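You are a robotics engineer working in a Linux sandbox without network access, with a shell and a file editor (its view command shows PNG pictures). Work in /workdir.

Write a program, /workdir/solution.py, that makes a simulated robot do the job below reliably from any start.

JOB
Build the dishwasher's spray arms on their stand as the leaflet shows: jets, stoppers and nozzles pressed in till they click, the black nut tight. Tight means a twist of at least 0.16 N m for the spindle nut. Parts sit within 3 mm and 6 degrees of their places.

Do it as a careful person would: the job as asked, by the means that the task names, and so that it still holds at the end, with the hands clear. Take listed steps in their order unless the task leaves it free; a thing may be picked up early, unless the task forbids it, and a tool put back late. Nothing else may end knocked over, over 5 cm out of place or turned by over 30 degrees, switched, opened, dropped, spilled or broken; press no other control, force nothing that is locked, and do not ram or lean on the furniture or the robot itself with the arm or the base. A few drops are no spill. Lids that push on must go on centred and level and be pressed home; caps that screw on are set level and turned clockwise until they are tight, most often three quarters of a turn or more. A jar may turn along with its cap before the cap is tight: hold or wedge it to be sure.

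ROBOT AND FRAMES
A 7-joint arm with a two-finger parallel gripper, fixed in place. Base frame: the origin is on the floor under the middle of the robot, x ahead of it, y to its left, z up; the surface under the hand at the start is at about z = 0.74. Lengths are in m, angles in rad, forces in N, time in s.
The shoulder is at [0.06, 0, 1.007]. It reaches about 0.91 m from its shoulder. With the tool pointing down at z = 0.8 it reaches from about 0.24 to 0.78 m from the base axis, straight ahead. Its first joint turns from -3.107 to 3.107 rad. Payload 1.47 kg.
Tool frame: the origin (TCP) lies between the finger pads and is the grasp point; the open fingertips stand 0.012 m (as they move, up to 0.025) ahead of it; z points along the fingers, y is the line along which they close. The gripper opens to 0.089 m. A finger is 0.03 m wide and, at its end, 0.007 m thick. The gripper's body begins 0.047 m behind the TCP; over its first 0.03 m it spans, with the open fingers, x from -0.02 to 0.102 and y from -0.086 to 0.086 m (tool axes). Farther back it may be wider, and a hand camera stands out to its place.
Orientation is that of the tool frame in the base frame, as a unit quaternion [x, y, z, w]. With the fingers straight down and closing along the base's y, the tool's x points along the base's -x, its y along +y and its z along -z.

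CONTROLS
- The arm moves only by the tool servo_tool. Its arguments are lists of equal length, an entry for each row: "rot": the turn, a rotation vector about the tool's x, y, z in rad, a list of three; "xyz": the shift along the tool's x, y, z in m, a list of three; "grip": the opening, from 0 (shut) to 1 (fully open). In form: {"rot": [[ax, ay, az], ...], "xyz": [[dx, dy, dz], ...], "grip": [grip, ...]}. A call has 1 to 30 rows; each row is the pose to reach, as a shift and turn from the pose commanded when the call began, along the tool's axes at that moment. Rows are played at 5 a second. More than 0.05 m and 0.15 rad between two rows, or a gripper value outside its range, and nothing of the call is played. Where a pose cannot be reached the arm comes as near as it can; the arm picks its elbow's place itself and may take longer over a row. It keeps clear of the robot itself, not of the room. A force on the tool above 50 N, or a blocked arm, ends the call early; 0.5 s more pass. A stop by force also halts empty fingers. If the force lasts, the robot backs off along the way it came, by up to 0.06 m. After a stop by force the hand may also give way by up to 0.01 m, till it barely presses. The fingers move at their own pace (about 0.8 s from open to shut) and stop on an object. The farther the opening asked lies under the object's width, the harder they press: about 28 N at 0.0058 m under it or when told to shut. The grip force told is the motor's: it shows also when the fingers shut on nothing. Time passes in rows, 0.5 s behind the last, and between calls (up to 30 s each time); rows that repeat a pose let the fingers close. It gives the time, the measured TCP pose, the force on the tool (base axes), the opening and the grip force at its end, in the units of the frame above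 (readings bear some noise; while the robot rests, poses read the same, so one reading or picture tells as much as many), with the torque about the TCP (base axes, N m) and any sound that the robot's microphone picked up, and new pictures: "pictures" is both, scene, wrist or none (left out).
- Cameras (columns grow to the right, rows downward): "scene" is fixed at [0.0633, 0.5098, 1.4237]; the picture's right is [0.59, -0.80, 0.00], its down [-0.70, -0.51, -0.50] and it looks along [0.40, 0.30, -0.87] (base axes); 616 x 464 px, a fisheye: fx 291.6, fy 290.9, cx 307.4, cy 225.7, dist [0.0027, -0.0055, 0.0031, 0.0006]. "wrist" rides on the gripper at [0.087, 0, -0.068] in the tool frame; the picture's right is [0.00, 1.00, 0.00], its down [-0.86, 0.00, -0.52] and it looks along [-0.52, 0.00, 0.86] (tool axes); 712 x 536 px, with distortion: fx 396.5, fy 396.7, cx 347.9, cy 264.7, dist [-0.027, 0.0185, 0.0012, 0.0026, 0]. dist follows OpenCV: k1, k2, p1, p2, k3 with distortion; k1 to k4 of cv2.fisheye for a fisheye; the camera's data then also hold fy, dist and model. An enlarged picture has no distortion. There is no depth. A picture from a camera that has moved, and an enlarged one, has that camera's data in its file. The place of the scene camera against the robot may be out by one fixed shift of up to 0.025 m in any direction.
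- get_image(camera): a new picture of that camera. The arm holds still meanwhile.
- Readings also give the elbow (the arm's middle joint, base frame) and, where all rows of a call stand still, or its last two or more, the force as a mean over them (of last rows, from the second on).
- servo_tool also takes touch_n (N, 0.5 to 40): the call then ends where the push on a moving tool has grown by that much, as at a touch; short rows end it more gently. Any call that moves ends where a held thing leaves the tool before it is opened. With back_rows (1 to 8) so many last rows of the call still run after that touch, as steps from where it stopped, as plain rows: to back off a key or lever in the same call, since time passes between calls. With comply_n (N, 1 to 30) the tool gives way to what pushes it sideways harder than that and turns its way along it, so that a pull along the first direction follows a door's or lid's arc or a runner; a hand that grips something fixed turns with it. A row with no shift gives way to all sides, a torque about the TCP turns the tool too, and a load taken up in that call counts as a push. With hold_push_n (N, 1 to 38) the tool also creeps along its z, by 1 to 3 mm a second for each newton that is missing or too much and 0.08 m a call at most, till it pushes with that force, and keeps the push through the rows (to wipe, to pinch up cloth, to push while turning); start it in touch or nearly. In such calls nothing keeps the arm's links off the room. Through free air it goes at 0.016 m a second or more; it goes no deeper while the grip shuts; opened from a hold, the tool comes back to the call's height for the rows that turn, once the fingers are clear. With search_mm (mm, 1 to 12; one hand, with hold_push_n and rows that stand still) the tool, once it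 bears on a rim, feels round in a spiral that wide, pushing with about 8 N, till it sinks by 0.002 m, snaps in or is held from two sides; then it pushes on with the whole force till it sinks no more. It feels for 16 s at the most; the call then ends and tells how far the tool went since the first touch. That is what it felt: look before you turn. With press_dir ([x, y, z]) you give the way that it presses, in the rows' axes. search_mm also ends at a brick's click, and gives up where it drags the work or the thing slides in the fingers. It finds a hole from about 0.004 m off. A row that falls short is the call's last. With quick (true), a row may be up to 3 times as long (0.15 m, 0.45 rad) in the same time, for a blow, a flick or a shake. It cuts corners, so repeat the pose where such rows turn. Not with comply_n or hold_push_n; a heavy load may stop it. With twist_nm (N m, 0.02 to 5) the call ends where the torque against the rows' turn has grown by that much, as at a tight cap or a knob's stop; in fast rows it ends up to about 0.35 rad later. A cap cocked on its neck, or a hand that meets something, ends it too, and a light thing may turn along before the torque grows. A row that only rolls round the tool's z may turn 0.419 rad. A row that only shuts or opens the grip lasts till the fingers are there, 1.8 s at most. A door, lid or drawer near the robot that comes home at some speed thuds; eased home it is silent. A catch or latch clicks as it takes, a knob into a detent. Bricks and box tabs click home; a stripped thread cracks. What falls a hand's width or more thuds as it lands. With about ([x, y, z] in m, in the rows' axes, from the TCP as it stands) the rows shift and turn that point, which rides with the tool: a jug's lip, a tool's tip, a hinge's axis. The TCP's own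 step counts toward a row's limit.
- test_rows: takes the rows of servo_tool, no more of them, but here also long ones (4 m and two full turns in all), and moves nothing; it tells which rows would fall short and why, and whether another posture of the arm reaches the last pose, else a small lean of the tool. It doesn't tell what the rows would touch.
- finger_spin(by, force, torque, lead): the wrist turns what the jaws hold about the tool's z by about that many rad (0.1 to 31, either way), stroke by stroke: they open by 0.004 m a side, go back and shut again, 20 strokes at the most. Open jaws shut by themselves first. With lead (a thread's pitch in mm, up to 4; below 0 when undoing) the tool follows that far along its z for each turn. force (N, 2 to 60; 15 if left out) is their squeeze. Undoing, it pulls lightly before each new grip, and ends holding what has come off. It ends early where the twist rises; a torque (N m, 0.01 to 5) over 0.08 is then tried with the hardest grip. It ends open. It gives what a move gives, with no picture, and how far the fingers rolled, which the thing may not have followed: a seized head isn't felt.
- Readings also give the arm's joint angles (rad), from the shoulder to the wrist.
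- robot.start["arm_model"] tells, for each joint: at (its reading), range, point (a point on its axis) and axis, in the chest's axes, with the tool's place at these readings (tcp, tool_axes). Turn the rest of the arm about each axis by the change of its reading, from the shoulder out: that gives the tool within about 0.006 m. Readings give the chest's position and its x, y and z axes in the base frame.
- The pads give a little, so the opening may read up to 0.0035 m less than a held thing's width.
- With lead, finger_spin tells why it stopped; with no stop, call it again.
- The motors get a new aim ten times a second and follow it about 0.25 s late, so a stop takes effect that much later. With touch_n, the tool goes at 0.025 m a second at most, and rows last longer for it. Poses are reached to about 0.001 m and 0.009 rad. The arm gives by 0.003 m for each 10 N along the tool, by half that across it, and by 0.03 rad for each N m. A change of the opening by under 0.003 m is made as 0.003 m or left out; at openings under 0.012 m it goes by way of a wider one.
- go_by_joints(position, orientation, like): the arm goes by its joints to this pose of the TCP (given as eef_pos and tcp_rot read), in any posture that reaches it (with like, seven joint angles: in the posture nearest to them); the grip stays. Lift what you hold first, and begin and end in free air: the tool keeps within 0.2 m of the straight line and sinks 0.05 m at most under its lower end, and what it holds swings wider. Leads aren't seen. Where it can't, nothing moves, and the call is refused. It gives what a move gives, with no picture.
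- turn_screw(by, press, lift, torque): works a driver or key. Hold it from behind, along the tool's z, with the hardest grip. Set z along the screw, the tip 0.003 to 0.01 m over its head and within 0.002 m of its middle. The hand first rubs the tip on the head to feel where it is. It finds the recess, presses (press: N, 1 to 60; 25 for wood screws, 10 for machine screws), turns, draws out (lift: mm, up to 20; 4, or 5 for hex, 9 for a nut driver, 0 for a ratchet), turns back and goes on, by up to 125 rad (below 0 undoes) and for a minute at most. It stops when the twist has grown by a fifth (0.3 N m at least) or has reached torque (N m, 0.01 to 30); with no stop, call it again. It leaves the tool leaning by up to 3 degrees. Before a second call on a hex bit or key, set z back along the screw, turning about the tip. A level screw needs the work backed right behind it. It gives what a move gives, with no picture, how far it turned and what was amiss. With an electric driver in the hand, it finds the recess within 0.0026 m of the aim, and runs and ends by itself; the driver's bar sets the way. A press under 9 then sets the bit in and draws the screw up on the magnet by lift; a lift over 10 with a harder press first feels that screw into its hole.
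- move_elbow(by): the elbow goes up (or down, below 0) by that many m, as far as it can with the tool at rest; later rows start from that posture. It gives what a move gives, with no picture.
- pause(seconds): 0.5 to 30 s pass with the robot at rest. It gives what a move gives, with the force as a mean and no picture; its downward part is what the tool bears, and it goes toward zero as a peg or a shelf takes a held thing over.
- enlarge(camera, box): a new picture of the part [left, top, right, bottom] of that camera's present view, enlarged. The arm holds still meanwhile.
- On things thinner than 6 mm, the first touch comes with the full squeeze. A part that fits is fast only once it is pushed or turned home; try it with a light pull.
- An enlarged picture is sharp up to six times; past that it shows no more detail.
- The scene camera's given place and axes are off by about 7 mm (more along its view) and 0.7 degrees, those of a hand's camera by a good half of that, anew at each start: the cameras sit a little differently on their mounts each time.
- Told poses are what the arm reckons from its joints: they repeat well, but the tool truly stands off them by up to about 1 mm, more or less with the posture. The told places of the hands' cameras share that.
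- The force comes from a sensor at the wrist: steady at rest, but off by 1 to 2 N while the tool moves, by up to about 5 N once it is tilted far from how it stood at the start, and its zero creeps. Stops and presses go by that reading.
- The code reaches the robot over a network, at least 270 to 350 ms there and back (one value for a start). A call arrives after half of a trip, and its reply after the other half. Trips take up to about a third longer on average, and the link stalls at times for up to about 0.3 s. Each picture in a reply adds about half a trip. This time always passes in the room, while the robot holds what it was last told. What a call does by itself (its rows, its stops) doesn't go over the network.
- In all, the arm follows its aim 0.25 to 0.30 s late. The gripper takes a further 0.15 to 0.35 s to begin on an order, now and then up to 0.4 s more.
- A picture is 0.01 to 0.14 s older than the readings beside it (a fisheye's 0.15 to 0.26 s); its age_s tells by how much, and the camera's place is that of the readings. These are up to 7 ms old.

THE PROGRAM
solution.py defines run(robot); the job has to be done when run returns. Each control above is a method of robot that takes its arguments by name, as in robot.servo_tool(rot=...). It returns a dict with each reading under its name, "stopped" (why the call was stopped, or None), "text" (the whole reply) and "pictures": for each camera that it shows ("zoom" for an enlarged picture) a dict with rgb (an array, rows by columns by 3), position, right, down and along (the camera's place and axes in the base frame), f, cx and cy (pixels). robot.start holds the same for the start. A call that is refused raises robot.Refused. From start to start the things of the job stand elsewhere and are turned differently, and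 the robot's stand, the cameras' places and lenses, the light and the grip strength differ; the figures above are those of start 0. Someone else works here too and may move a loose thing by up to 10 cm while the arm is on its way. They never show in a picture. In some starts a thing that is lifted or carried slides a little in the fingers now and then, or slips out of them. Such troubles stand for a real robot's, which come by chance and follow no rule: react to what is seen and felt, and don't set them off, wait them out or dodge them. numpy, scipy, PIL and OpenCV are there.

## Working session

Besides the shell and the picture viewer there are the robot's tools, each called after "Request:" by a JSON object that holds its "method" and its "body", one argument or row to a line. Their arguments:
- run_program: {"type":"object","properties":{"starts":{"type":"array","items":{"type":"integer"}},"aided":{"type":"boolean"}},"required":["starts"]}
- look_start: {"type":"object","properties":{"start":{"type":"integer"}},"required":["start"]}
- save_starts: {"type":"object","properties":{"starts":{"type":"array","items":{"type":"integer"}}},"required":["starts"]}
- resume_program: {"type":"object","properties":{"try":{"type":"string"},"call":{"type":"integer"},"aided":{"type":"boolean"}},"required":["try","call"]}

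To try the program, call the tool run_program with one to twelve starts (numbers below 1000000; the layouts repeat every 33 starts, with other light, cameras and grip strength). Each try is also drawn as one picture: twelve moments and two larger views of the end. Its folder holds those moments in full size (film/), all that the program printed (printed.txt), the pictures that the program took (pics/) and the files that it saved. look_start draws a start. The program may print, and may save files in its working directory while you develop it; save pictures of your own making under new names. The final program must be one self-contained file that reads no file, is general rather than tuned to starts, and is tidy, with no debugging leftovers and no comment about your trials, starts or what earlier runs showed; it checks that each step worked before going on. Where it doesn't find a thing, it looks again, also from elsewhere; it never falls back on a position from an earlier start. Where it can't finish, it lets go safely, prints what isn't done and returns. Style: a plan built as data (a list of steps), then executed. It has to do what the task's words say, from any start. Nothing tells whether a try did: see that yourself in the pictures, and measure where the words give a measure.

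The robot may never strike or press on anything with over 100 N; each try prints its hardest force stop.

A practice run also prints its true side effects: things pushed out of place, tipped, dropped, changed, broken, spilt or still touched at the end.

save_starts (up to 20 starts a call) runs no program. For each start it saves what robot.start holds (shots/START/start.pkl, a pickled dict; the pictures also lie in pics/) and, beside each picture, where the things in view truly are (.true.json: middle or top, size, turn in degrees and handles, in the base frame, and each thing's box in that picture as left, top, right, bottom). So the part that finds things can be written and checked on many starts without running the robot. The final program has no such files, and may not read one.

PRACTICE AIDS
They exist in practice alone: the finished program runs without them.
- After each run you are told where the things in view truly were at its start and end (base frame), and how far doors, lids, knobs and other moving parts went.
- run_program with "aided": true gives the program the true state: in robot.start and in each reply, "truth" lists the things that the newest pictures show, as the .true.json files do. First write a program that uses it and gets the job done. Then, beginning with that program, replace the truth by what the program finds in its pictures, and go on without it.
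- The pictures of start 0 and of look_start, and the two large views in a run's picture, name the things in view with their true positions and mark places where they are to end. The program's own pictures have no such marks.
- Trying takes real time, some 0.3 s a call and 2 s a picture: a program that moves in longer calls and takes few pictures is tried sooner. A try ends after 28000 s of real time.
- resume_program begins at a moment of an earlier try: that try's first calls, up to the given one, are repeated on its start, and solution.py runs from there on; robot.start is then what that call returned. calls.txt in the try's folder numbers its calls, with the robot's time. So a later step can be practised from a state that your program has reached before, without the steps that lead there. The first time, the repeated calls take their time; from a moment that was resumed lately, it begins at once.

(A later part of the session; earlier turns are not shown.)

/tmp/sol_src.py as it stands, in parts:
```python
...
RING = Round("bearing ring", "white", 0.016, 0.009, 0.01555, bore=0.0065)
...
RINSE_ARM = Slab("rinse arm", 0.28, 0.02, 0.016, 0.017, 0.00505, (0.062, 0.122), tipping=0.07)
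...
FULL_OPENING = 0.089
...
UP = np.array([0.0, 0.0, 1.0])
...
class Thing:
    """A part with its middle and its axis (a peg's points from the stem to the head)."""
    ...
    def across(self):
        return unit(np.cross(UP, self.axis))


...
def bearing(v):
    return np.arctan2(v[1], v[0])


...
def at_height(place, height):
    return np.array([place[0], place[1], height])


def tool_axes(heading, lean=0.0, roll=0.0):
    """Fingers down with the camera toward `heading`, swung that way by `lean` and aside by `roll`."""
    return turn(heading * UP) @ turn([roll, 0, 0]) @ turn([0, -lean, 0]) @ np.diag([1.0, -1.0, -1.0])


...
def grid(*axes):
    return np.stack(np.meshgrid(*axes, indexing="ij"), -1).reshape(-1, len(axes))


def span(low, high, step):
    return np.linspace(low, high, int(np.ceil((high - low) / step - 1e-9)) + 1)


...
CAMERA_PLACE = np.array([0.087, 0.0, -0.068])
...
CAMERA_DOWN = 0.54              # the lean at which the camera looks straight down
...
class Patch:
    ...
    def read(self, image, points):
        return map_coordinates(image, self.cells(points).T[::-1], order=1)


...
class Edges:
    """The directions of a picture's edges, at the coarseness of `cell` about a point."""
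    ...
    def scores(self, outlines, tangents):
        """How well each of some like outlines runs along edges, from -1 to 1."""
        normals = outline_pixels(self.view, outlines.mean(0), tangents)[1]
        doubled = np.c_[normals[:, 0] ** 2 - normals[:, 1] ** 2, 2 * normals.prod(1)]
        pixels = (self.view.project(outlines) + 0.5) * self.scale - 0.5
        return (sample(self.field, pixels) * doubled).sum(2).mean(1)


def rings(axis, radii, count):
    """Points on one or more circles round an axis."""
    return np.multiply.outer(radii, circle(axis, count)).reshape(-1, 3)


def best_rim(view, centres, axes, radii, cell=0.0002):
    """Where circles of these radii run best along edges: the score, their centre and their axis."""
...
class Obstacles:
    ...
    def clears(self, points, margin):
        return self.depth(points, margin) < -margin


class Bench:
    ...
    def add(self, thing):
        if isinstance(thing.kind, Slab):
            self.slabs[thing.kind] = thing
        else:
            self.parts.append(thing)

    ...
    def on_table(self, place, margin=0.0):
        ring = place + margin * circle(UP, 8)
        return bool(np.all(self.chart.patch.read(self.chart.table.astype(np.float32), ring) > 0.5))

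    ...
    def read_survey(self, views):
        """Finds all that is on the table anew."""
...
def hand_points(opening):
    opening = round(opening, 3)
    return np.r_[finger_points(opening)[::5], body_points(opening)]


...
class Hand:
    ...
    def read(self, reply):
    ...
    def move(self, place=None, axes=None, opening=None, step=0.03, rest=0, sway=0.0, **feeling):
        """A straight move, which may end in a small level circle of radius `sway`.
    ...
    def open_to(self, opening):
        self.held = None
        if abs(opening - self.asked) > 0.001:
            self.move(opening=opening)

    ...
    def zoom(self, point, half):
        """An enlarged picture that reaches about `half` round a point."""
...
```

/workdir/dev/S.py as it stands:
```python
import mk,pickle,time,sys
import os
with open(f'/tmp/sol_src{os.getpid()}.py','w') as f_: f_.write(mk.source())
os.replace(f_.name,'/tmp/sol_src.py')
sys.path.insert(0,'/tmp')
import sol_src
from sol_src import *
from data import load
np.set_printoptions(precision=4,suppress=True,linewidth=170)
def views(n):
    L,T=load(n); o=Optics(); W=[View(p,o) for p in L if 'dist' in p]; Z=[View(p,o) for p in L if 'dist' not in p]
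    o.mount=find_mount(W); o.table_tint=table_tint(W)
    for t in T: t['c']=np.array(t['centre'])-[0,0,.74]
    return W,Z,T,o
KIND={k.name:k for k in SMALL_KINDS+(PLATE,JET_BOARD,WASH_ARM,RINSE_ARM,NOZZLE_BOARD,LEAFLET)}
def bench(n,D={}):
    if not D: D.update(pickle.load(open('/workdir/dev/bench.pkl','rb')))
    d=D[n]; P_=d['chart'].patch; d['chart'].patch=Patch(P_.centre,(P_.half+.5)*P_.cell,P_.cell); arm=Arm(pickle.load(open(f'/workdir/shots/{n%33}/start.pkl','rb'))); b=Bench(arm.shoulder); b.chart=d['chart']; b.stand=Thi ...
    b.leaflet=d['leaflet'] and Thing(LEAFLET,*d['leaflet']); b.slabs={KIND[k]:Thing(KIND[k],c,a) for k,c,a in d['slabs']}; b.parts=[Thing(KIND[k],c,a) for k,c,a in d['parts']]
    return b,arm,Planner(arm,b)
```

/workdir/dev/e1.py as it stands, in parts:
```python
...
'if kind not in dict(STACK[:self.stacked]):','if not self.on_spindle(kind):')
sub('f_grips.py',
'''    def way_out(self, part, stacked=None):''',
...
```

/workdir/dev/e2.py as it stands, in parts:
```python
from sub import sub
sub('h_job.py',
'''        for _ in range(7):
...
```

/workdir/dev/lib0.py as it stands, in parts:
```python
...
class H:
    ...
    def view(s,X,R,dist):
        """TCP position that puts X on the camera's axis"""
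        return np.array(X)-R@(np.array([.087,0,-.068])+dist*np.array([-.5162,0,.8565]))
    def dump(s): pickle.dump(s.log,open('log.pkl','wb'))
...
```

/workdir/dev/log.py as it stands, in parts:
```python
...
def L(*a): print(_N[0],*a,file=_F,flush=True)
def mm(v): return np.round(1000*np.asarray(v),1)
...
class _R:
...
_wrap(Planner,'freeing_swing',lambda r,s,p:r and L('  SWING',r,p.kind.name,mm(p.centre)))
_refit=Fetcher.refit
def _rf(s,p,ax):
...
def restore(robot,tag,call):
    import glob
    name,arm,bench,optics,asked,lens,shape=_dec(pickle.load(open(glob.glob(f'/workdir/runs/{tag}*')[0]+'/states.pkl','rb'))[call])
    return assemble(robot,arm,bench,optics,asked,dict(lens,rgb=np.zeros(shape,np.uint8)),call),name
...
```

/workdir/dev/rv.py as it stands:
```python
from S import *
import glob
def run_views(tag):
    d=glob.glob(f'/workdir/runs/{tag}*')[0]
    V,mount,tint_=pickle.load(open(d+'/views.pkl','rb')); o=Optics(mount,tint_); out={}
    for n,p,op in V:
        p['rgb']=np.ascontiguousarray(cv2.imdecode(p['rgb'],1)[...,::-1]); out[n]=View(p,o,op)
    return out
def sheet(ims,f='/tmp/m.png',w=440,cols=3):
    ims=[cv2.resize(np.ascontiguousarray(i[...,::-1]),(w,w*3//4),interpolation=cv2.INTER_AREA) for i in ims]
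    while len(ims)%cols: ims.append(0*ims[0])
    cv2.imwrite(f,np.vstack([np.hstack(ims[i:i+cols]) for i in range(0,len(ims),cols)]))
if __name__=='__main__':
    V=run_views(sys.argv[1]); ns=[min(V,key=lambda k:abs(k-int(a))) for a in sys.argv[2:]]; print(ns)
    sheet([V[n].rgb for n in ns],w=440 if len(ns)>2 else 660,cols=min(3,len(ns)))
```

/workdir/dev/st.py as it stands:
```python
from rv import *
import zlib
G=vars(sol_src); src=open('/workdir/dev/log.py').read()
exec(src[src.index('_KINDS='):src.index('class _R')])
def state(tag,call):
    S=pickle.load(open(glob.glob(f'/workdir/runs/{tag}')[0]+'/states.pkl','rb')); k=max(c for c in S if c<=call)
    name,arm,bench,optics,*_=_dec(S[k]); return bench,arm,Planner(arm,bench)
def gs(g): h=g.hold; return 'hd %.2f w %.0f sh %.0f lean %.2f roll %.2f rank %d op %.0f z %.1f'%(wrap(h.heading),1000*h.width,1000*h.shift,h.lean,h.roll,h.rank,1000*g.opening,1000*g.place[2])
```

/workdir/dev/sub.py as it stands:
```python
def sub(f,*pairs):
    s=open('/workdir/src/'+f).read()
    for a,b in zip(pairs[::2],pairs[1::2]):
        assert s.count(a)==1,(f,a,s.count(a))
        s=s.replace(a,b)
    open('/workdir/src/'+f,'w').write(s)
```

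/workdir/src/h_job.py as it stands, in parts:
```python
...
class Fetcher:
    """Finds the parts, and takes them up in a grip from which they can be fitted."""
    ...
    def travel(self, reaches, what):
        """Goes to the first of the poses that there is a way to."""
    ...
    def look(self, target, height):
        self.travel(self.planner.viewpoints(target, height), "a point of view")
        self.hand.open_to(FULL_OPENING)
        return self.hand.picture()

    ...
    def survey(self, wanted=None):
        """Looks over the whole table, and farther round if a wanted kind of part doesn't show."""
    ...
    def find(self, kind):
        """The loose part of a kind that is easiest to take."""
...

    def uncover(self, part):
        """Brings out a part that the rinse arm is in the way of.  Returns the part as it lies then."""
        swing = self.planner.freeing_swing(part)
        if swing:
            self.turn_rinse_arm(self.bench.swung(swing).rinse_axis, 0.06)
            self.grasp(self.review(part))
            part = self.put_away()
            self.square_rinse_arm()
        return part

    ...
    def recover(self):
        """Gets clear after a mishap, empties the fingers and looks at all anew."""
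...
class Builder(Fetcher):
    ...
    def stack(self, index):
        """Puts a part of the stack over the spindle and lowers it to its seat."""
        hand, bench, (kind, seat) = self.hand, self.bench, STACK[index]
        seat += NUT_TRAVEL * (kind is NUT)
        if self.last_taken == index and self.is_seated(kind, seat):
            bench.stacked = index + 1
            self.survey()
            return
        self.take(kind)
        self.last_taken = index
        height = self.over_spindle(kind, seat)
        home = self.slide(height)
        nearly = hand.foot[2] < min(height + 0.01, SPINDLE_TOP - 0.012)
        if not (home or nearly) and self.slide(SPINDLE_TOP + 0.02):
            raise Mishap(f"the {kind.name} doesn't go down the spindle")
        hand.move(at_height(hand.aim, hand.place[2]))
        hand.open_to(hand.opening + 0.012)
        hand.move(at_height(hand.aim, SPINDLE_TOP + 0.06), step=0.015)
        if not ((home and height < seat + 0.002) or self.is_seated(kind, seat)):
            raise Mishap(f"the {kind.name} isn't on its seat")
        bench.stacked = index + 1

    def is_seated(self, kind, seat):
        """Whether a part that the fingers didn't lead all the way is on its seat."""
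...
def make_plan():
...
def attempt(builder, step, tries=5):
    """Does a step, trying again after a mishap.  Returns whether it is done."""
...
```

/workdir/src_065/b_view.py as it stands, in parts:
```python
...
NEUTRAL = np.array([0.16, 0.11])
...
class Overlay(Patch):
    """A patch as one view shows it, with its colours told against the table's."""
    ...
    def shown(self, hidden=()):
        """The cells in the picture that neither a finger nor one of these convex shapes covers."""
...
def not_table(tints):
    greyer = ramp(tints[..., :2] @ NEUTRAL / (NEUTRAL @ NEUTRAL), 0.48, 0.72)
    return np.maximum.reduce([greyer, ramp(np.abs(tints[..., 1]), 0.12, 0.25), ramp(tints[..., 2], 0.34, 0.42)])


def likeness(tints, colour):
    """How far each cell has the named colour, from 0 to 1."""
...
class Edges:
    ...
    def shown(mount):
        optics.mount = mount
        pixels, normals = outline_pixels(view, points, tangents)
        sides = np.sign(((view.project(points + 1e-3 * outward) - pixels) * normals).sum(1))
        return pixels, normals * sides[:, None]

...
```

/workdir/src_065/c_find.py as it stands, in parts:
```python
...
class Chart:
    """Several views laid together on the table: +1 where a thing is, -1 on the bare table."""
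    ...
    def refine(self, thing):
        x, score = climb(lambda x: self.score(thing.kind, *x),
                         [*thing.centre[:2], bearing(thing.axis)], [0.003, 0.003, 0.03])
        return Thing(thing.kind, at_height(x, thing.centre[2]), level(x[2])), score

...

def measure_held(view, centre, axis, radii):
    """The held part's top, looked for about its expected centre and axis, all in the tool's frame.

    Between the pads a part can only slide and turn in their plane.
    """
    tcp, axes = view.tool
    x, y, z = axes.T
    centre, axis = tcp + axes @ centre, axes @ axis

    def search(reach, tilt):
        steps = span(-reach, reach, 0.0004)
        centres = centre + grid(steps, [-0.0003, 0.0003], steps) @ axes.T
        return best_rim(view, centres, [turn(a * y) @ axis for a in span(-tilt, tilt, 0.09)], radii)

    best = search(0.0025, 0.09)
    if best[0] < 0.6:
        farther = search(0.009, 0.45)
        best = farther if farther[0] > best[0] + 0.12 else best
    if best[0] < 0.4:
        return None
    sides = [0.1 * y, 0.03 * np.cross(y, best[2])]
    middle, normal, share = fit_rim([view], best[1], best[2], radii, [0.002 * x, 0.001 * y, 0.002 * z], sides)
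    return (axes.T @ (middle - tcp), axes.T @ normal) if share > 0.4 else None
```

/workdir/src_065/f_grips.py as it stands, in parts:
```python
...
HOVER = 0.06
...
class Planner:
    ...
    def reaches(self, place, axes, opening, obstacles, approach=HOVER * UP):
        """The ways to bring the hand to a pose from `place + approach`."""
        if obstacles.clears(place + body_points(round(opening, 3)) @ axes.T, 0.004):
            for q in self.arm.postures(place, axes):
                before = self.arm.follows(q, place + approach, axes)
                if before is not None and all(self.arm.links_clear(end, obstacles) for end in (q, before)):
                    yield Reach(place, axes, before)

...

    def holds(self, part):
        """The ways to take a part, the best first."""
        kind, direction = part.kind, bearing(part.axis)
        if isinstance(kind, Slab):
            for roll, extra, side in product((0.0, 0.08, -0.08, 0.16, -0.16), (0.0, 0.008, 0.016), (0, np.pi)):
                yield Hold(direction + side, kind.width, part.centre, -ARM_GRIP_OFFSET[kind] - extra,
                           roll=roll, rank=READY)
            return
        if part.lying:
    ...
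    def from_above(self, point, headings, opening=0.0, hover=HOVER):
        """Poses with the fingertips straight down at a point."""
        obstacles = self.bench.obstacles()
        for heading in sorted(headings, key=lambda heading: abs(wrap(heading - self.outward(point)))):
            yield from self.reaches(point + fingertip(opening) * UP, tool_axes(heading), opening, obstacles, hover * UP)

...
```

View /tmp/m.png

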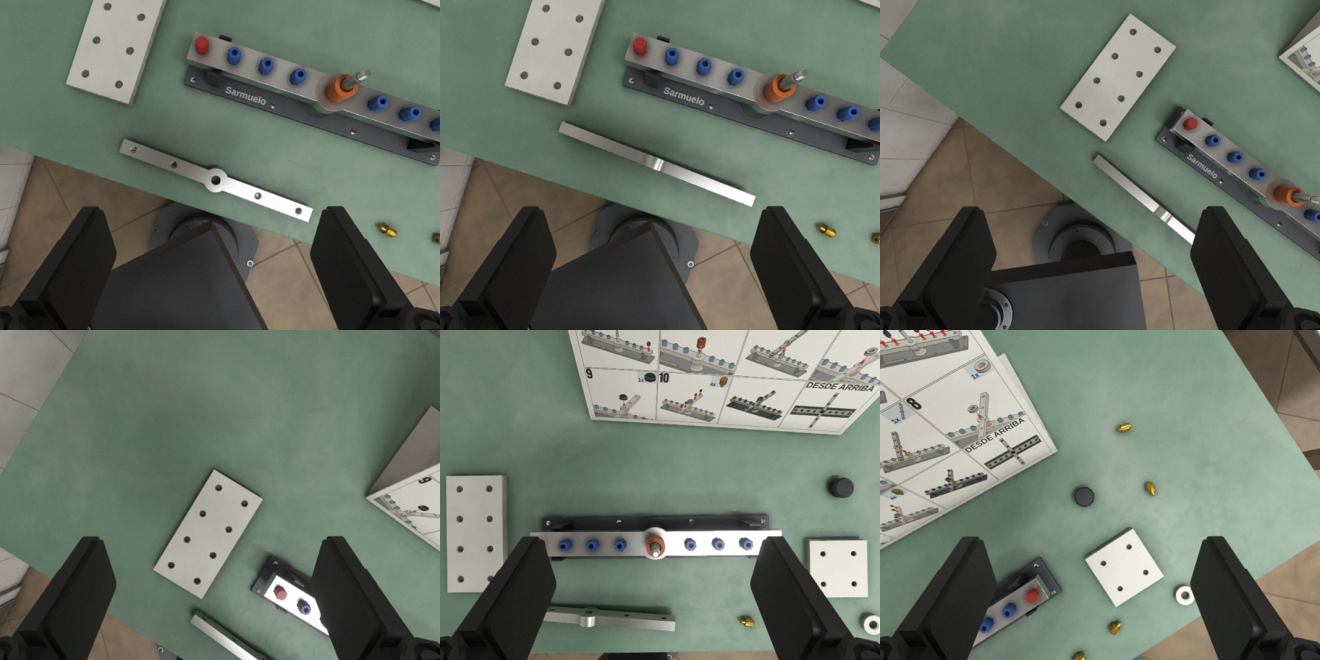

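```bash
cd /workdir/src; sed -n '/^class Overlay/,$p' b_view.py | sed -n '/^class Edges/,$p'; sed -n '/^class View/,/^class Patch/p' b_view.py; sed -n '/^def finger_points/,/^class Arm/p' e_arm.py
```

```text
class Edges:
    """The directions of a picture's edges, at the coarseness of `cell` about a point."""

    def __init__(self, view, point, cell):
        self.view, self.scale = view, min(1.0, view.pixel_size(point) / cell)
        image = cv2.resize(view.rgb, None, fx=self.scale, fy=self.scale, interpolation=cv2.INTER_AREA)
        image = cv2.GaussianBlur(image.astype(np.float32), (0, 0), 1.0)
        gx, gy = cv2.Sobel(image, cv2.CV_32F, 1, 0), cv2.Sobel(image, cv2.CV_32F, 0, 1)
        xx, yy, xy = (gx * gx).sum(2), (gy * gy).sum(2), (gx * gy).sum(2)
        self.field = np.dstack([xx - yy, 2 * xy]) / (xx + yy + 30.0 ** 2)[..., None]

    def scores(self, outlines, tangents):
        """How well each of some like outlines runs along edges, from -1 to 1."""
        normals = outline_pixels(self.view, outlines.mean(0), tangents)[1]
        doubled = np.c_[normals[:, 0] ** 2 - normals[:, 1] ** 2, 2 * normals.prod(1)]
        pixels = (self.view.project(outlines) + 0.5) * self.scale - 0.5
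        return (sample(self.field, pixels) * doubled).sum(2).mean(1)


def rings(axis, radii, count):
    """Points on one or more circles round an axis."""
    return np.multiply.outer(radii, circle(axis, count)).reshape(-1, 3)


def best_rim(view, centres, axes, radii, cell=0.0002):
    """Where circles of these radii run best along edges: the score, their centre and their axis."""
    edges, best = Edges(view, centres.mean(0), cell), (-1.0, None, None)
    for axis in axes:
        spokes = rings(axis, radii, 32)
        scores = edges.scores(centres[:, None] + spokes, np.cross(axis, spokes))
        if scores.max() > best[0]:
            best = (scores.max(), centres[np.argmax(scores)], axis)
    return best


def fit_rim(views, centre, axis, radii, shifts, tilts=()):
    """Fits circles that may shift and tilt together by about the given vectors."""
    shifts, tilts = np.reshape(shifts, (-1, 3)), np.reshape(tilts, (-1, 3))
    spokes = rings(axis, radii, 72)
    tangents = np.cross(axis, spokes)

    def pose(x):
        return centre + x[:len(shifts)] @ shifts, turn(x[len(shifts):] @ tilts)

    def outline(x):
        middle, tilt = pose(x)
        return middle + spokes @ tilt.T, tangents @ tilt.T

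    reach = max(2.5, 0.0005 / views[-1].pixel_size(centre))
    x, share = fit_outline(views, outline, np.ones(len(shifts) + len(tilts)),
                           (reach, max(2.5, reach / 2), 2.5))
    middle, tilt = pose(x)
    return middle, tilt @ axis, share


def finger_outline():
    """Straight edges of the fully open fingers as the camera sees them, and their outward sides."""
    rows = []
    for s in (1, -1):
        rows += [((0.01569, s * 0.05243, z), (0, 0, 1), (0, s, 0)) for z in span(-0.0025, 0.0075, 0.0015)]
        rows += [((0.01569, s * y, 0.01031), (0, 1, 0), (0, 0, 1)) for y in span(0.0486, 0.0514, 0.0007)]
        rows += [((x, s * 0.04517, 0.01118), (1, 0, 0), (0, -s, 0)) for x in span(-0.009, 0.009, 0.002)]
        rows += [((-0.01504, s * 0.04517, z), (0, 0, 1), (0, -s, 0)) for z in span(-0.012, 0.006, 0.0017)]
    return [np.array(column, float) for column in zip(*rows)]


def find_mount(views):
    """How the camera sits off its told place, from where the open fingers show in the pictures."""
    image = np.median([v.rgb[..., 1] for v in views], axis=0).astype(np.float32)
    optics = Optics(table_height=0.0)
    told = dict(zip(("right", "down", "along"), CAMERA_AXES.T), position=CAMERA_PLACE)
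    view = View({**views[0].picture, **told}, optics)
    points, tangents, outward = finger_outline()
    spread = np.array([0.004, 0.004, 0.005, 0.006, 0.006, 0.006])

    def shown(mount):
        optics.mount = mount
        pixels, normals = outline_pixels(view, points, tangents)
        sides = np.sign(((view.project(points + 1e-3 * outward) - pixels) * normals).sum(1))
        return pixels, normals * sides[:, None]

    found, normals = shown(np.zeros(6))
    log = cv2.GaussianBlur(np.log(image + 5), (0, 0), 1.5)
    shifts = grid(np.arange(-40, 41), np.arange(-40, 41))[:, None]
    for pixels, out in zip(np.split(found, 2), np.split(normals, 2)):
        contrast = sample(log, pixels + shifts + 2 * out) - sample(log, pixels + shifts - 2 * out)
        pixels += shifts[np.argmax(contrast.sum((1, 2)))]
    mount = least_squares(lambda m: np.r_[(shown(m)[0] - found).ravel(), m / spread],
                          np.zeros(6), x_scale=spread).x
    image = cv2.GaussianBlur(image, (0, 0), 0.7)
    for reach in (5, 3):
        pixels, normals = shown(mount)
        steps = span(-reach, reach, 0.25)
        slope = np.gradient(sample(image, pixels[:, None] + steps[:, None] * normals[:, None])[..., 0], axis=1)
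        weight = np.clip(slope - 0.4 * slope.max(1, keepdims=True), 0, None) + 1e-9
        found = pixels + normals * (weight @ steps / weight.sum(1))[:, None]
        mount = least_squares(
            lambda m: np.r_[((shown(m)[0] - found) * normals).sum(1) / 0.15, m / spread],
            mount, x_scale=spread, loss="soft_l1").x
    return mount


def square_mount(optics, sightings):
    """Turns the camera's mount about the fingertips till some (view, place) agree.  Returns that place."""
    mount, places = optics.mount, np.array([place for _, place in sightings])
    pixels = [view.project(place) for view, place in sightings]
    pivot = CAMERA_AXES.T @ ([0.0, 0.0, 0.008] - CAMERA_PLACE)

    def misfit(x):
        tilt = np.array([x[0], x[1], 0.0])
        optics.mount = mount + np.r_[np.cross(pivot, tilt), tilt]
        place = places.mean(0) + [x[2], x[3], 0.0]
        errors = [(view.project(place) - pixel) * view.pixel_size(place) for (view, _), pixel in zip(sightings, pixels)]
        return np.r_[np.ravel(errors) / 0.0003, x[:2] / 0.005]

    x = least_squares(misfit, np.zeros(4), x_scale=0.003).x
    misfit(x)
    return places.mean(0) + [x[2], x[3], 0.0]
class View:
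    """A picture of the hand's camera, with the geometry to measure in it."""

    def __init__(self, picture, optics, opening=FULL_OPENING):
        self.picture, self.optics, self.opening, self.rgb = picture, optics, opening, picture["rgb"]
        self.focal = np.array([picture["f"], picture.get("fy", picture["f"])])
        self.middle = np.array([picture["cx"], picture["cy"]])
        self.dist = np.array(picture.get("dist", np.zeros(5)), float)
        u, _, v = np.linalg.svd(np.array([picture[k] for k in ("right", "down", "along")]).T)
        self.told_axes = u @ v
        self.told_place = np.array(picture["position"], float)

    @property
    def place(self):
        shift = self.told_axes @ self.optics.mount[:3]
        return self.told_place + shift - self.optics.table_height * UP

    @property
    def axes(self):
        return self.told_axes @ turn(self.optics.mount[3:])

    def project(self, points):
        v = (np.asarray(points) - self.place) @ self.axes
        depth = np.maximum(v[..., 2], 1e-3)
        x, y = np.clip(v[..., 0] / depth, -2, 2), np.clip(v[..., 1] / depth, -2, 2)
        k1, k2, p1, p2, k3 = self.dist
        r = x * x + y * y
        gain = 1 + r * (k1 + r * (k2 + r * k3))
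        return self.middle + self.focal * np.stack(
            [x * gain + 2 * p1 * x * y + p2 * (r + 2 * x * x),
             y * gain + 2 * p2 * x * y + p1 * (r + 2 * y * y)], -1)

    def cast(self, points, height):
        """Where the rays through these points meet a level plane."""
        place = self.place
        rays = np.asarray(points) - place
        return place + rays * ((height - place[2]) / rays[..., 2:])

    def pixel_size(self, point):
        return np.linalg.norm(point - self.place) / self.focal[0]

    @property
    def tool(self):
        """The TCP and the tool's axes as the picture was taken."""
        axes = self.told_axes @ CAMERA_AXES.T
        return self.told_place - axes @ CAMERA_PLACE - self.optics.table_height * UP, axes

    def fingers(self):
        """The two fingers, as convex shapes."""
        tcp, axes = self.tool
        across = self.opening / 2 + np.array([-0.005, 0.02])
        return [tcp + grid([-0.021, 0.021], side * across, [-0.05, fingertip(self.opening) + 0.002]) @ axes.T
                for side in (-1, 1)]


def tint(rgb):
    """Red and blue against green, and the brightness, as logarithms."""
    log = np.log(rgb.astype(np.float32) + 8)
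    return np.stack([log[..., 0] - log[..., 1], log[..., 2] - log[..., 1], log[..., 1]], -1)


def table_tint(views):
    """The commonest greenish colour in the pictures."""
    pixels = np.concatenate([tint(cv2.blur(v.rgb, (5, 5))[::5, ::5]).reshape(-1, 3) for v in views])
    pixels = pixels[pixels[:, 2] > 4]
    bins = span(-0.45, 0.05, 0.0125)
    counts = cv2.GaussianBlur(np.histogram2d(pixels[:, 0], pixels[:, 1], (bins, bins))[0], (0, 0), 1)
    i, j = np.unravel_index(np.argmax(counts * np.clip(-bins[1:, None], 0, 0.12)), counts.shape)
    near = np.linalg.norm(pixels[:, :2] - [bins[i], bins[j]], axis=1) < 0.05
    return np.median(pixels[near], axis=0) if near.any() else np.zeros(3)


class Patch:
def finger_points(opening):
    """Points on the fingers, in the tool's frame."""
    tip, y, half = fingertip(opening), opening / 2, PAD_HALF_WIDTH + 0.001
    arc = span(0, np.pi / 2, 0.4)
    edge = np.r_[grid(span(0, half - PAD_CORNER, 0.003), [tip]),
                 np.c_[half - PAD_CORNER * (1 - np.sin(arc)), tip - PAD_CORNER * (1 - np.cos(arc))],
                 grid([half], span(tip - 0.045, tip - PAD_CORNER, 0.005))]
    edge = np.r_[edge, edge * [-1, 1]]
    plates = [np.insert(edge, 1, y + depth, axis=1) for depth in (0.0, 0.0037, 0.0073)]
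    rib = box_points((-0.009, 0.009), (y + 0.011, y + 0.0145), (tip - 0.045, tip - 0.012), 0.006)
    joint = box_points((-0.018, 0.018), (y, y + 0.018), (tip - 0.06, tip - 0.042), 0.009)
    return mirrored(np.concatenate(plates + [rib, joint]))


@lru_cache(maxsize=None)
def closing_points(opening, width):
    """Points on the open fingers, and on their pads once they have shut on something."""
    shut = finger_points(width)
    return np.r_[finger_points(opening), shut[np.abs(shut[:, 1]) < width / 2 + 0.001]]


@lru_cache(maxsize=None)
def body_points(opening):
    """Points on the rest of the hand and on its camera, in the tool's frame."""
    tip, y = fingertip(opening), opening / 2
    links = np.r_[box_points((-0.012, 0.012), (y, y + 0.03), (tip - 0.075, tip - 0.056), 0.012),
                  box_points((-0.008, 0.008), (0.05, 0.058 + 0.32 * opening), (-0.1, tip - 0.068), 0.012)]
    return np.r_[mirrored(links),
                 box_points((-0.021, 0.027), (-0.053, 0.053), (-0.077, -0.046), 0.012),
                 box_points((-0.027, 0.027), (-0.053, 0.053), (-0.15, -0.077), 0.012),
                 box_points((-0.057, -0.033), (-0.03, 0.03), (-0.135, -0.087), 0.012),
                 box_points((0.075, 0.112), (-0.016, 0.016), (-0.1, -0.058), 0.016),
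                 box_points((-0.05, 0.05), (-0.04, 0.04), (-0.25, -0.15), 0.025)]


def hand_points(opening):
    opening = round(opening, 3)
    return np.r_[finger_points(opening)[::5], body_points(opening)]


def off_mast(points, gap):
    return np.linalg.norm(points[:, :2] - MAST, axis=1).min() > gap


class Arm:
```

```bash
cd /workdir/runs; ls -d 0*_start* | wc -l; for f in $(grep -l -E "put the (wash|rinse) arm.*slipped" */printed.txt); do d=$(dirname $f); echo -n "$d $(tail -1 $f | cut -c1-30) | "; awk '/STEP/{s=$5} / grip (wash|rinse) arm/{g=$5" "$6" "$7} /MISHAP the part slipped/ && (s=="wash"||s=="rinse"){printf "%s from %s at %s %s %s %s; ", s,g,$10,$11,$12,$13}' $d/log.txt; echo; done
```

```text
212
041_start89 The spray arms are built. | wash from [405.4 453.8 9. at    ; 
044_start97 Not done: put the wash arm on  | wash from [471.1 380.7 9. at    ; 
044_start99 The spray arms are built. | wash from [551.6 373.9 9. at    ; 
048_start114 The spray arms are built. | rinse from [374.6 -48.8 8. at [388.8 -16.8 83.2] ; 
054_start57 The spray arms are built. | rinse from [420.2 292.5 8. at [396.8 317.9 49.6] ; 
055_start134 The spray arms are built. | rinse from [227.1 302.2 8. at [202. 326.4 69.4] ; 
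055_start140 The spray arms are built. | wash from [528.1 553. 9. at [555.6 524.3 51.8] ; 
056_start142 The spray arms are built. | rinse from [413.7 125.4 8. at [391.7 152.4 72.2] ; 
062_start152 The spray arms are built. | rinse from [266.9 226. 8. at [300.3 309.7 158.2] ; 
065_start164 Not done: put the rinse arm on | rinse from [201.3 275.7 8. at [180.3 304.6 89.4] ; 
065_start167 The spray arms are built. | rinse from [227.7 302.9 8. at [202.9 326.8 87. ]; 
065_start168 The spray arms are built. | wash from [325.9 518.2 9. at [263.4 524.4 171.8] ; 
065_start174 The spray arms are built. | rinse from [342.4 214.3 8. at [322.6 243.9 67.6] ; 
```

```bash
cd /workdir/dev; cat > e3.py <<'E'
from sub import sub
sub('c_find.py','def measure_held(','''def side_facing(view, arm):
    """The way in which the peg holes face, if the arm stands on its side; else None."""
    kind, toward = arm.kind, arm.across * np.sign(arm.across @ (view.place - arm.centre))
    steps = span(-0.012, 0.012, 0.0006)
    centres = at_height(arm.centre, kind.hub) + (grid(steps, steps) + [0, kind.height / 2]) @ [arm.axis, toward]
    score, bore, _ = best_rim(view, centres, [toward], kind.face, 0.0003)
    if score < 0.35:
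        return None
    spokes = np.tile(rings(toward, kind.mouth, 32), (2, 1))
    along = np.repeat([-kind.holes[0], kind.holes[0]], 32)[:, None]
    outlines = [bore + spokes + along * (arm.axis + slope * UP) + shift * arm.axis
                for slope, shift in product(span(-0.12, 0.12, 0.005), span(-0.001, 0.001, 0.0005))]
    score = Edges(view, bore, 0.0003).scores(np.array(outlines), np.cross(toward, spokes)).max()
    return toward if score > 0.3 else -toward


def measure_held(''')
sub('f_grips.py','    def holds(self, part):','''    def side_views(self, arm):
        """Poses from which the camera sees a side of an arm aslant."""
        obstacles = self.bench.obstacles()
        for twist, height, side in product((0.0, 0.5, -0.5, 0.9, -0.9), (0.22, 0.28), (arm.across, -arm.across)):
            axes = tool_axes(bearing(-side) + twist, CAMERA_DOWN + 0.45)
            place = arm.centre + height * (UP + 0.75 * side) - axes @ CAMERA_PLACE
            if obstacles.clears(place + hand_points(FULL_OPENING) @ axes.T, 0.025):
                yield from self.reaches(place, axes, FULL_OPENING, obstacles, 0 * UP)

    def holds(self, part):''')
sub('h_job.py','    def uncover(self, part):','''    def right_arm(self, kind):
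        """If an arm has fallen on its side, pushes it over so that its holes face up."""
        hand, arm = self.hand, self.find(kind)
        arm, _ = Chart([self.look(arm.centre, 0.36)], arm.centre, 0.25, cell=0.002).refine(arm)
        self.travel(self.planner.side_views(arm), "a point of view")
        facing = side_facing(hand.zoom(arm.centre, 0.075), arm)
        if facing is not None:
            beside = at_height(arm.centre, 2 * kind.hub - 0.007) + 0.028 * facing
            headings = bearing(facing) + np.pi / 2 * np.array([1, -1])
            reach = self.travel(self.planner.from_above(beside, headings), f"the {kind.name}")
            hand.open_to(0.0)
            if not hand.move(reach.place, touch_n=4):
                hand.shift(-0.04 * facing, step=0.004, touch_n=10)
            hand.shift(HOVER * UP)
            self.survey()

    def uncover(self, part):''',
'''        if self.last_taken == index and self.is_seated(kind, seat):
            bench.stacked = index + 1
            self.survey()
            return
''','''        if self.last_taken == index and self.is_seated(kind, seat):
            bench.stacked = index + 1
            self.survey()
            return
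        if self.last_taken == index and isinstance(kind, Slab):
            self.right_arm(kind)
''')
s=open('log.py').read()
s=s.replace("_refit=Fetcher.refit","""_sf=side_facing
def side_facing(v,arm):
    sc=[]; es=Edges.scores
    def w(*a): r=es(*a); sc.append(round(float(r.max()),2)); return r
    Edges.scores=w
    try: r=_sf(v,arm)
    finally: Edges.scores=es
    L('  SIDE',arm.kind.name,mm(arm.centre),arm.axis,'cam',mm(v.place),sc,r); return r
_refit=Fetcher.refit""",1)
open('log.py','w').write(s)
E
python3 e3.py; grep -n "CAMERA_DOWN =" ../src/*.py; cat > x11.py <<'E'
def run(robot):
    robot=_R(robot)
    try:
        b,name=restore(robot,'065_start164',550); _N[0]=560; b.hand.asked=0.0; b.last_taken=3
        b.recover()
        arm=b.find(RINSE_ARM)
        arm,_=Chart([b.look(arm.centre,0.36)],arm.centre,0.25,cell=0.002).refine(arm)
        seen=set()
        for r in list(b.planner.side_views(arm)):
            key=tuple(np.round(r.place,3))
            if key in seen: continue
            seen.add(key)
            try:
                b.travel([r],'x'); side_facing(b.hand.zoom(arm.centre,0.075),arm)
            except Mishap: pass
        plan=make_plan(); k=[s.name for s in plan].index(name)
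        for step in plan[k:k+1]:
            if not attempt(b,step): print('FAILED',step.name); break
    except Exception: traceback.print_exc(); traceback.print_exc(file=_F)
    o=_B.hand.optics; pickle.dump((_V,o.mount,o.table_tint),open('views.pkl','wb'))
E
python3 mk.py log.py x11.py
```

```text
../src/b_view.py:9:CAMERA_DOWN = 0.54              # the lean at which the camera looks straight down
2496 lines
```

Request:
{"method": "resume_program", "body": {
  "try": "065_start164",
  "call": 560
}}

```text
start 164: the program ran to its end; ended at 1090 s after 71 calls; force stops 0; side effects: none; picture: runs/066_start164/film.png
truly, at the start (base frame, m): bearing ring middle [0.53, -0.049, 0.744], turned 172.0 degrees; wash arm middle [0.47, 0.361, 0.749], turned 130.0 degrees; spacer middle [0.832, 0.171, 0.753], turned 117.0 degrees; rinse arm middle [0.202, 0.277, 0.748], turned -47.0 degrees; bearing ring middle [0.414, 0.157, 0.744], turned 171.0 degrees; wash jet middle [0.286, 0.492, 0.748], turned -110.0 degrees; wash jet middle [0.225, 0.458, 0.748], turned -107.0 degrees; wash jet middle [0.306, 0.342, 0.756], turned 24.0 degrees; wash jet middle [0.164, 0.642, 0.748], turned -30.0 degrees; wash jet middle [0.212, 0.361, 0.748], turned -24.0 degrees; wash jet middle [0.055, 0.438, 0.748], turned 67.0 degrees; flush stopper middle [0.334, 0.376, 0.756], turned -2.0 degrees; flush stopper middle [0.359, 0.226, 0.748], turned 151.0 degrees; rinse nozzle middle [0.386, 0.103, 0.747], turned -55.0 degrees; rinse nozzle middle [0.452, 0.053, 0.747], turned 148.0 degrees; rinse nozzle middle [0.781, 0.11, 0.747], turned -60.0 degrees
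truly, at the end (base frame, m): wash arm middle [0.381, 0.311, 0.788], turned -45.0 degrees; rinse arm middle [0.382, 0.311, 0.831], turned -135.0 degrees; wash jet middle [0.29, 0.403, 0.801], turned -179.0 degrees; wash jet middle [0.473, 0.219, 0.801], turned -87.0 degrees; wash jet middle [0.445, 0.247, 0.801], turned -110.0 degrees; wash jet middle [0.318, 0.375, 0.801], turned -175.0 degrees; wash jet middle [0.346, 0.347, 0.801], turned 179.0 degrees; wash jet middle [0.417, 0.276, 0.801], turned -88.0 degrees; flush stopper middle [0.262, 0.432, 0.801], turned -174.0 degrees; flush stopper middle [0.501, 0.19, 0.801], turned -95.0 degrees; rinse nozzle middle [0.386, 0.103, 0.747], turned -55.0 degrees; rinse nozzle middle [0.452, 0.053, 0.747], turned 148.0 degrees; leaflet middle [0.658, 0.431, 0.873], turned -49.0 degrees; jet board middle [0.177, 0.53, 0.747], turned -45.0 degrees; nozzle board middle [0.555, 0.06, 0.747], turned -45.0 degrees
```

```bash
cd /workdir/runs/066_start164; cat printed.txt; cat log.txt | cut -c1-170 | head -70
```

```text
572  survey ['jet board', 'rinse arm', 'nozzle board'] True 1 {'jet': 0, 'stopper': 0, 'nozzle': 4, 'spacer': 0, 'bearing ring': 1, 'spindle nut': 1}
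577   SIDE rinse arm [209.4 301.    8. ] [-0.6605  0.7508  0.    ] cam [331.7 409.6 221.8] [0.67, 0.59] [ 0.7508  0.6605 -0.    ]
582   SIDE rinse arm [209.4 301.    8. ] [-0.6605  0.7508  0.    ] cam [366.9 440.8 281.8] [0.77, 0.71] [ 0.7508  0.6605 -0.    ]
582 STEP put the rinse arm on the spindle 522s
586     mv [381.6 308.9 120.7] d [0.4 0.1 0.1] F [ 0.6 -0.5  0. ] T [-0.04 -0.04  0.01] o 23.9 
587   nutrise -3.9
587   SEATED False
593   SIDE rinse arm [209.4 301.    8. ] [-0.6603  0.751   0.    ] cam [331.4 409.3 221.4] [0.62, 0.39] [ 0.751   0.6603 -0.    ]
598     mv [230.3 319.1 111.4] d [-0.1 -0.3 -0.4] F [ 0.  -0.1  0. ] T [-0.05 -0.06  0.01] o 0.0 
599     mv [230.8 319.   51.8] d [ 0.4 -0.4 -0. ] F [ 0.2 -0.2  0.1] T [-0.03 -0.03  0.  ] o 0.0 
600     mv [201.  292.8  52. ] d [ 0.6 -0.2  0.2] F [ 0.2 -0.4  0.1] T [-0.01 -0.03  0.  ] o 0.0 
612  survey ['jet board', 'rinse arm', 'nozzle board'] True 1 {'jet': 0, 'stopper': 0, 'nozzle': 4, 'spacer': 0, 'bearing ring': 0, 'spindle nut': 1}
617   rim 6.6 [192.1 283.1  16. ] [ 2.7 -1.4  0. ]
617   refit rinse arm [192.1 283.1   8. ] [ 2.7 -1.4  0. ] 0.0 []
618  grip rinse arm [194.8 281.7   8. ] [-0.65  0.76  0.  ] rank 0 lean 0.0 roll 0.0 shift -0.035 op 0.03 w 20.0
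619     mv [172.6 308.5  27. ] d [0.5 0.2 0.4] F [ 0.1 -0.2 -0.3] T [-0.01 -0.08  0.01] o 29.7 
620     mv [172.6 308.3  26.8] d [ 0.5 -0.   0.2] F [ 0.5 -0.4 -0.2] T [-0.02 -0.04  0.01] o 20.0 
621     mv [172.6 308.   86.3] d [ 0.5 -0.3 -0.3] F [ 0.2 -0.7 -1.7] T [ 0.1  -0.05  0.01] o 20.0 
625   held 6.6 [-35.    0.   10.6] [-2.4  0.2  2.8] [-0.018 -0.002  0.   ]
627     mv [405.8 333.8 156.8] d [-0.1  0.2  0.9] F [-0.2 -0.3 -0.1] T [ 0.01 -0.12  0.01] o 20.0 
628     mv [406.1 334.1 110. ] d [0.2 0.5 1.1] F [1.1 2.7 0.7] T [ 0.05 -0.09 -0.04] o 20.0 
628   lower True -1.0
```

```bash
cd /workdir/dev; export OMP_NUM_THREADS=1; python3 rv.py 066_start164 577 582 593 606 610 612
```

```text
[577, 582, 593, 606, 610, 612]
```

View /tmp/m.png

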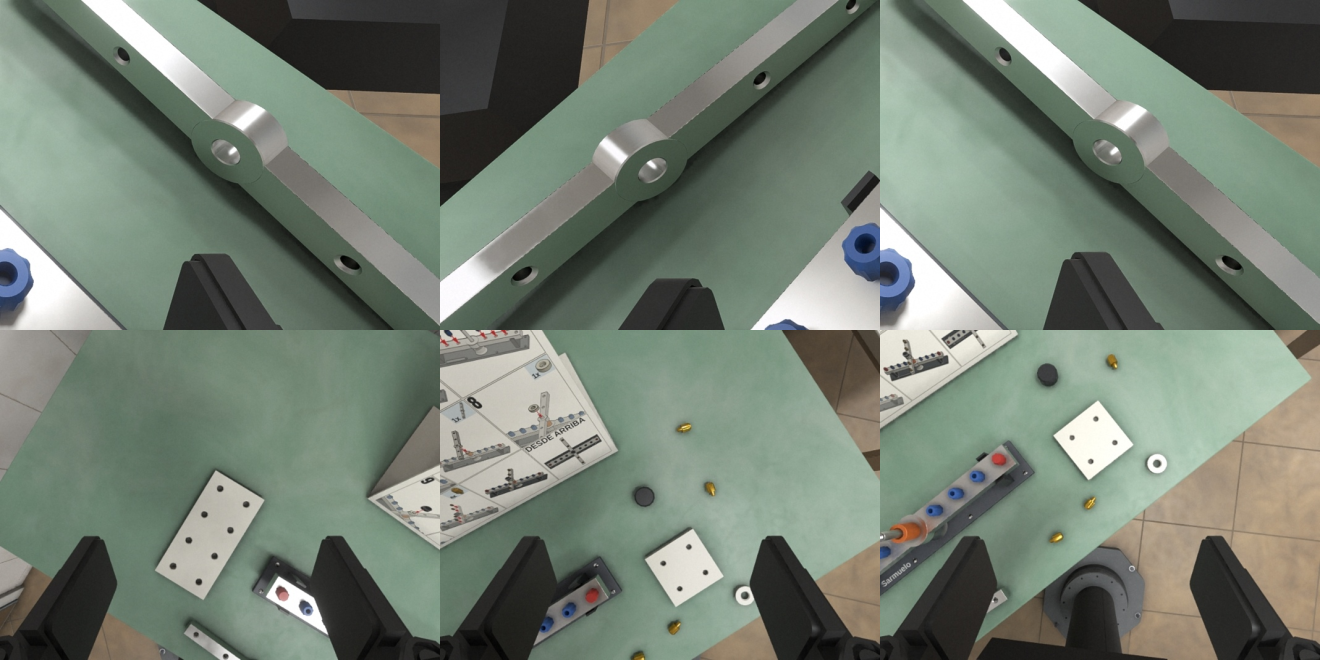

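```bash
cd /workdir/dev; export OMP_NUM_THREADS=1; cat > t3.py <<'E'
from st import *
V=run_views('066_start164')
arm=Thing(RINSE_ARM,np.array([.2094,.301,.008]),np.array([-0.6605,0.7508,0]))
for n in (577,582,593):
    view=V[n]; kind=arm.kind; toward=arm.across*np.sign(arm.across@(view.place-arm.centre))
    for st_ in (0.0006,0.0004):
        steps=span(-0.012,0.012,st_); face=at_height(arm.centre,kind.hub)+(grid(steps,steps)+[0,kind.height/2])@[arm.axis,toward]
        t=time.time()
        print(n,st_,[round(float(best_rim(view,face+d*arm.axis,[toward],r,0.0003)[0]),2) for d,r in ((0,kind.face),(-.062,kind.mouth),(.062,kind.mouth),(-.04,kind.mouth),(.04,kind.mouth),(-.085,kind.mouth),(.085,kind.mouth),(.035,kind.face))],round(time.time()-t,1))
b,arm_,pl=state('065_start164',550)
for ns in ((564,566,568,570,572),(604,606,608,610,612)):
    vs=[V[min(V,key=lambda k:abs(k-n))] for n in ns]
    fp=sol_src.fit_part
    def w(view,kind,near,*a):
        r=fp(view,kind,near,*a)
        if kind is RING: print('   ring',near,round(float(r[1]),2), b.on_table(r[0].centre))
        return r
    sol_src.fit_part=w
    b.read_survey(vs); sol_src.fit_part=fp
    print([(p.kind.name,p.centre) for p in b.parts if p.kind is RING],np.round(b.clutter,3))
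E
python3 t3.py; sed -n '/^def likeness/,/^$/p;/^def not_table/,/^$/p' ../src/b_view.py
```

```text
577 0.0006 [0.66, 0.67, 0.73, 0.24, 0.31, 0.24, 0.32, 0.2] 0.2
577 0.0004 [0.73, 0.7, 0.78, 0.23, 0.3, 0.25, 0.32, 0.21] 0.3
582 0.0006 [0.77, 0.63, 0.78, 0.22, 0.26, 0.25, 0.21, 0.22] 0.2
582 0.0004 [0.75, 0.72, 0.81, 0.22, 0.27, 0.25, 0.22, 0.22] 0.3
593 0.0006 [0.61, 0.69, 0.66, 0.24, 0.3, 0.24, 0.31, 0.2] 0.2
593 0.0004 [0.65, 0.71, 0.76, 0.25, 0.29, 0.24, 0.32, 0.22] 0.3
   ring [ 0.5267 -0.0502  0.01  ] 0.91 True
   ring [ 0.4862 -0.0577  0.01  ] 0.15 True
   ring [ 0.5222 -0.0847  0.01  ] 0.13 False
[('bearing ring', array([ 0.527 , -0.0511,  0.0045]))] [[ 0.581 -0.049  0.707  0.707  0.02   0.019  0.01   0.2    0.   ]]
   ring [ 0.6344 -0.2091  0.01  ] 0.27 False
   ring [ 0.5144 -0.0921  0.01  ] 0.15 True
   ring [ 0.5849 -0.0201  0.01  ] 0.1 True
   ring [ 0.5684 -0.0276  0.01  ] 0.15 True
   ring [ 0.6794 -0.1866  0.01  ] 0.08 True
   ring [ 0.6149 -0.0111  0.01  ] 0.06 True
   ring [ 0.5759 -0.0546  0.01  ] 0.09 True
   ring [ 0.5999 -0.0126  0.01  ] 0.08 True
[] [[ 0.608 -0.092  0.692  0.722  0.067  0.081  0.01   0.2    0.   ]]
def not_table(tints):
    greyer = ramp(tints[..., :2] @ NEUTRAL / (NEUTRAL @ NEUTRAL), 0.48, 0.72)
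    return np.maximum.reduce([greyer, ramp(np.abs(tints[..., 1]), 0.12, 0.25), ramp(tints[..., 2], 0.34, 0.42)])

def likeness(tints, colour):
    """How far each cell has the named colour, from 0 to 1."""
    a, b = tints[..., 0] - NEUTRAL[0], tints[..., 1] - NEUTRAL[1]
    strength = np.hypot(a, b)
    if colour in HUES:
        low, high, full = HUES[colour]
        hue = np.degrees(np.arctan2(b, a))
        return ramp(strength, 0.3 * full, 0.55 * full) * (hue > low) * (hue < high)
    light = ramp(tints[..., 2], -0.15, -0.02)
    return not_table(tints) * ramp(strength, 0.16, 0.11) * (light if colour == "white" else 1 - light)
```

```bash
cd /workdir/dev; export OMP_NUM_THREADS=1; sed -n '/^class Overlay/,/^def not_table/p' ../src/b_view.py; cat > t4.py <<'E'
from st import *
ims=[]
for tag,n in (('066_start164',612),('066_start164',572),('065_start164',572)):
    V=run_views(tag); v=V[n]
    o=Overlay(v,at_height(v.place,0.01),0.45,0.0015)
    print(tag,v.optics.table_tint,v.rgb.mean())
    ims+= [v.rgb, np.uint8(255*np.dstack([not_table(o.tints),likeness(o.tints,'white'),np.clip(o.tints[...,2]+.5,0,1)])*o.shown()[...,None])[::-1], np.uint8(255*np.dstack([np.clip(o.tints[...,2]*2,0,1),np.clip(o.tints[...,:2]@NEUTRAL/(NEUTRAL@NEUTRAL),0,1),0*o.tints[...,2]])*o.shown()[...,None])[::-1]]
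sheet(ims)
E
python3 t4.py
```

```text
class Overlay(Patch):
    """A patch as one view shows it, with its colours told against the table's."""

    def __init__(self, view, centre, half, cell):
        super().__init__(centre, half, cell)
        self.view, self.pixels = view, view.project(self.points).astype(np.float32)
        blur = max(0.8, 0.5 * cell / view.pixel_size(at_height(view.place, 0)))
        rgb = cv2.remap(cv2.GaussianBlur(view.rgb, (0, 0), blur), self.pixels, None, cv2.INTER_LINEAR)
        self.tints = tint(rgb) - view.optics.table_tint.astype(np.float32)

    def shown(self, hidden=()):
        """The cells in the picture that neither a finger nor one of these convex shapes covers."""
        view = self.view
        mask = cv2.remap(np.ones(view.rgb.shape[:2], np.uint8), self.pixels, None, cv2.INTER_NEAREST)
        for shape in [*view.fingers(), *hidden]:
            below = np.minimum(shape, [np.inf, np.inf, view.place[2] - 0.005])
            self.fill(mask, view.cast(below, self.centre[2]), 0)
        return mask > 0


def ramp(x, low, high):
    return np.clip((x - low) / (high - low), 0, 1).astype(np.float32)


def not_table(tints):
066_start164 [-0.1649 -0.1312  4.8903] 131.5631210171055
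066_start164 [-0.1649 -0.1312  4.8903] 124.46723545195371
065_start164 [-0.1649 -0.1312  4.8903] 110.71314687098217
```

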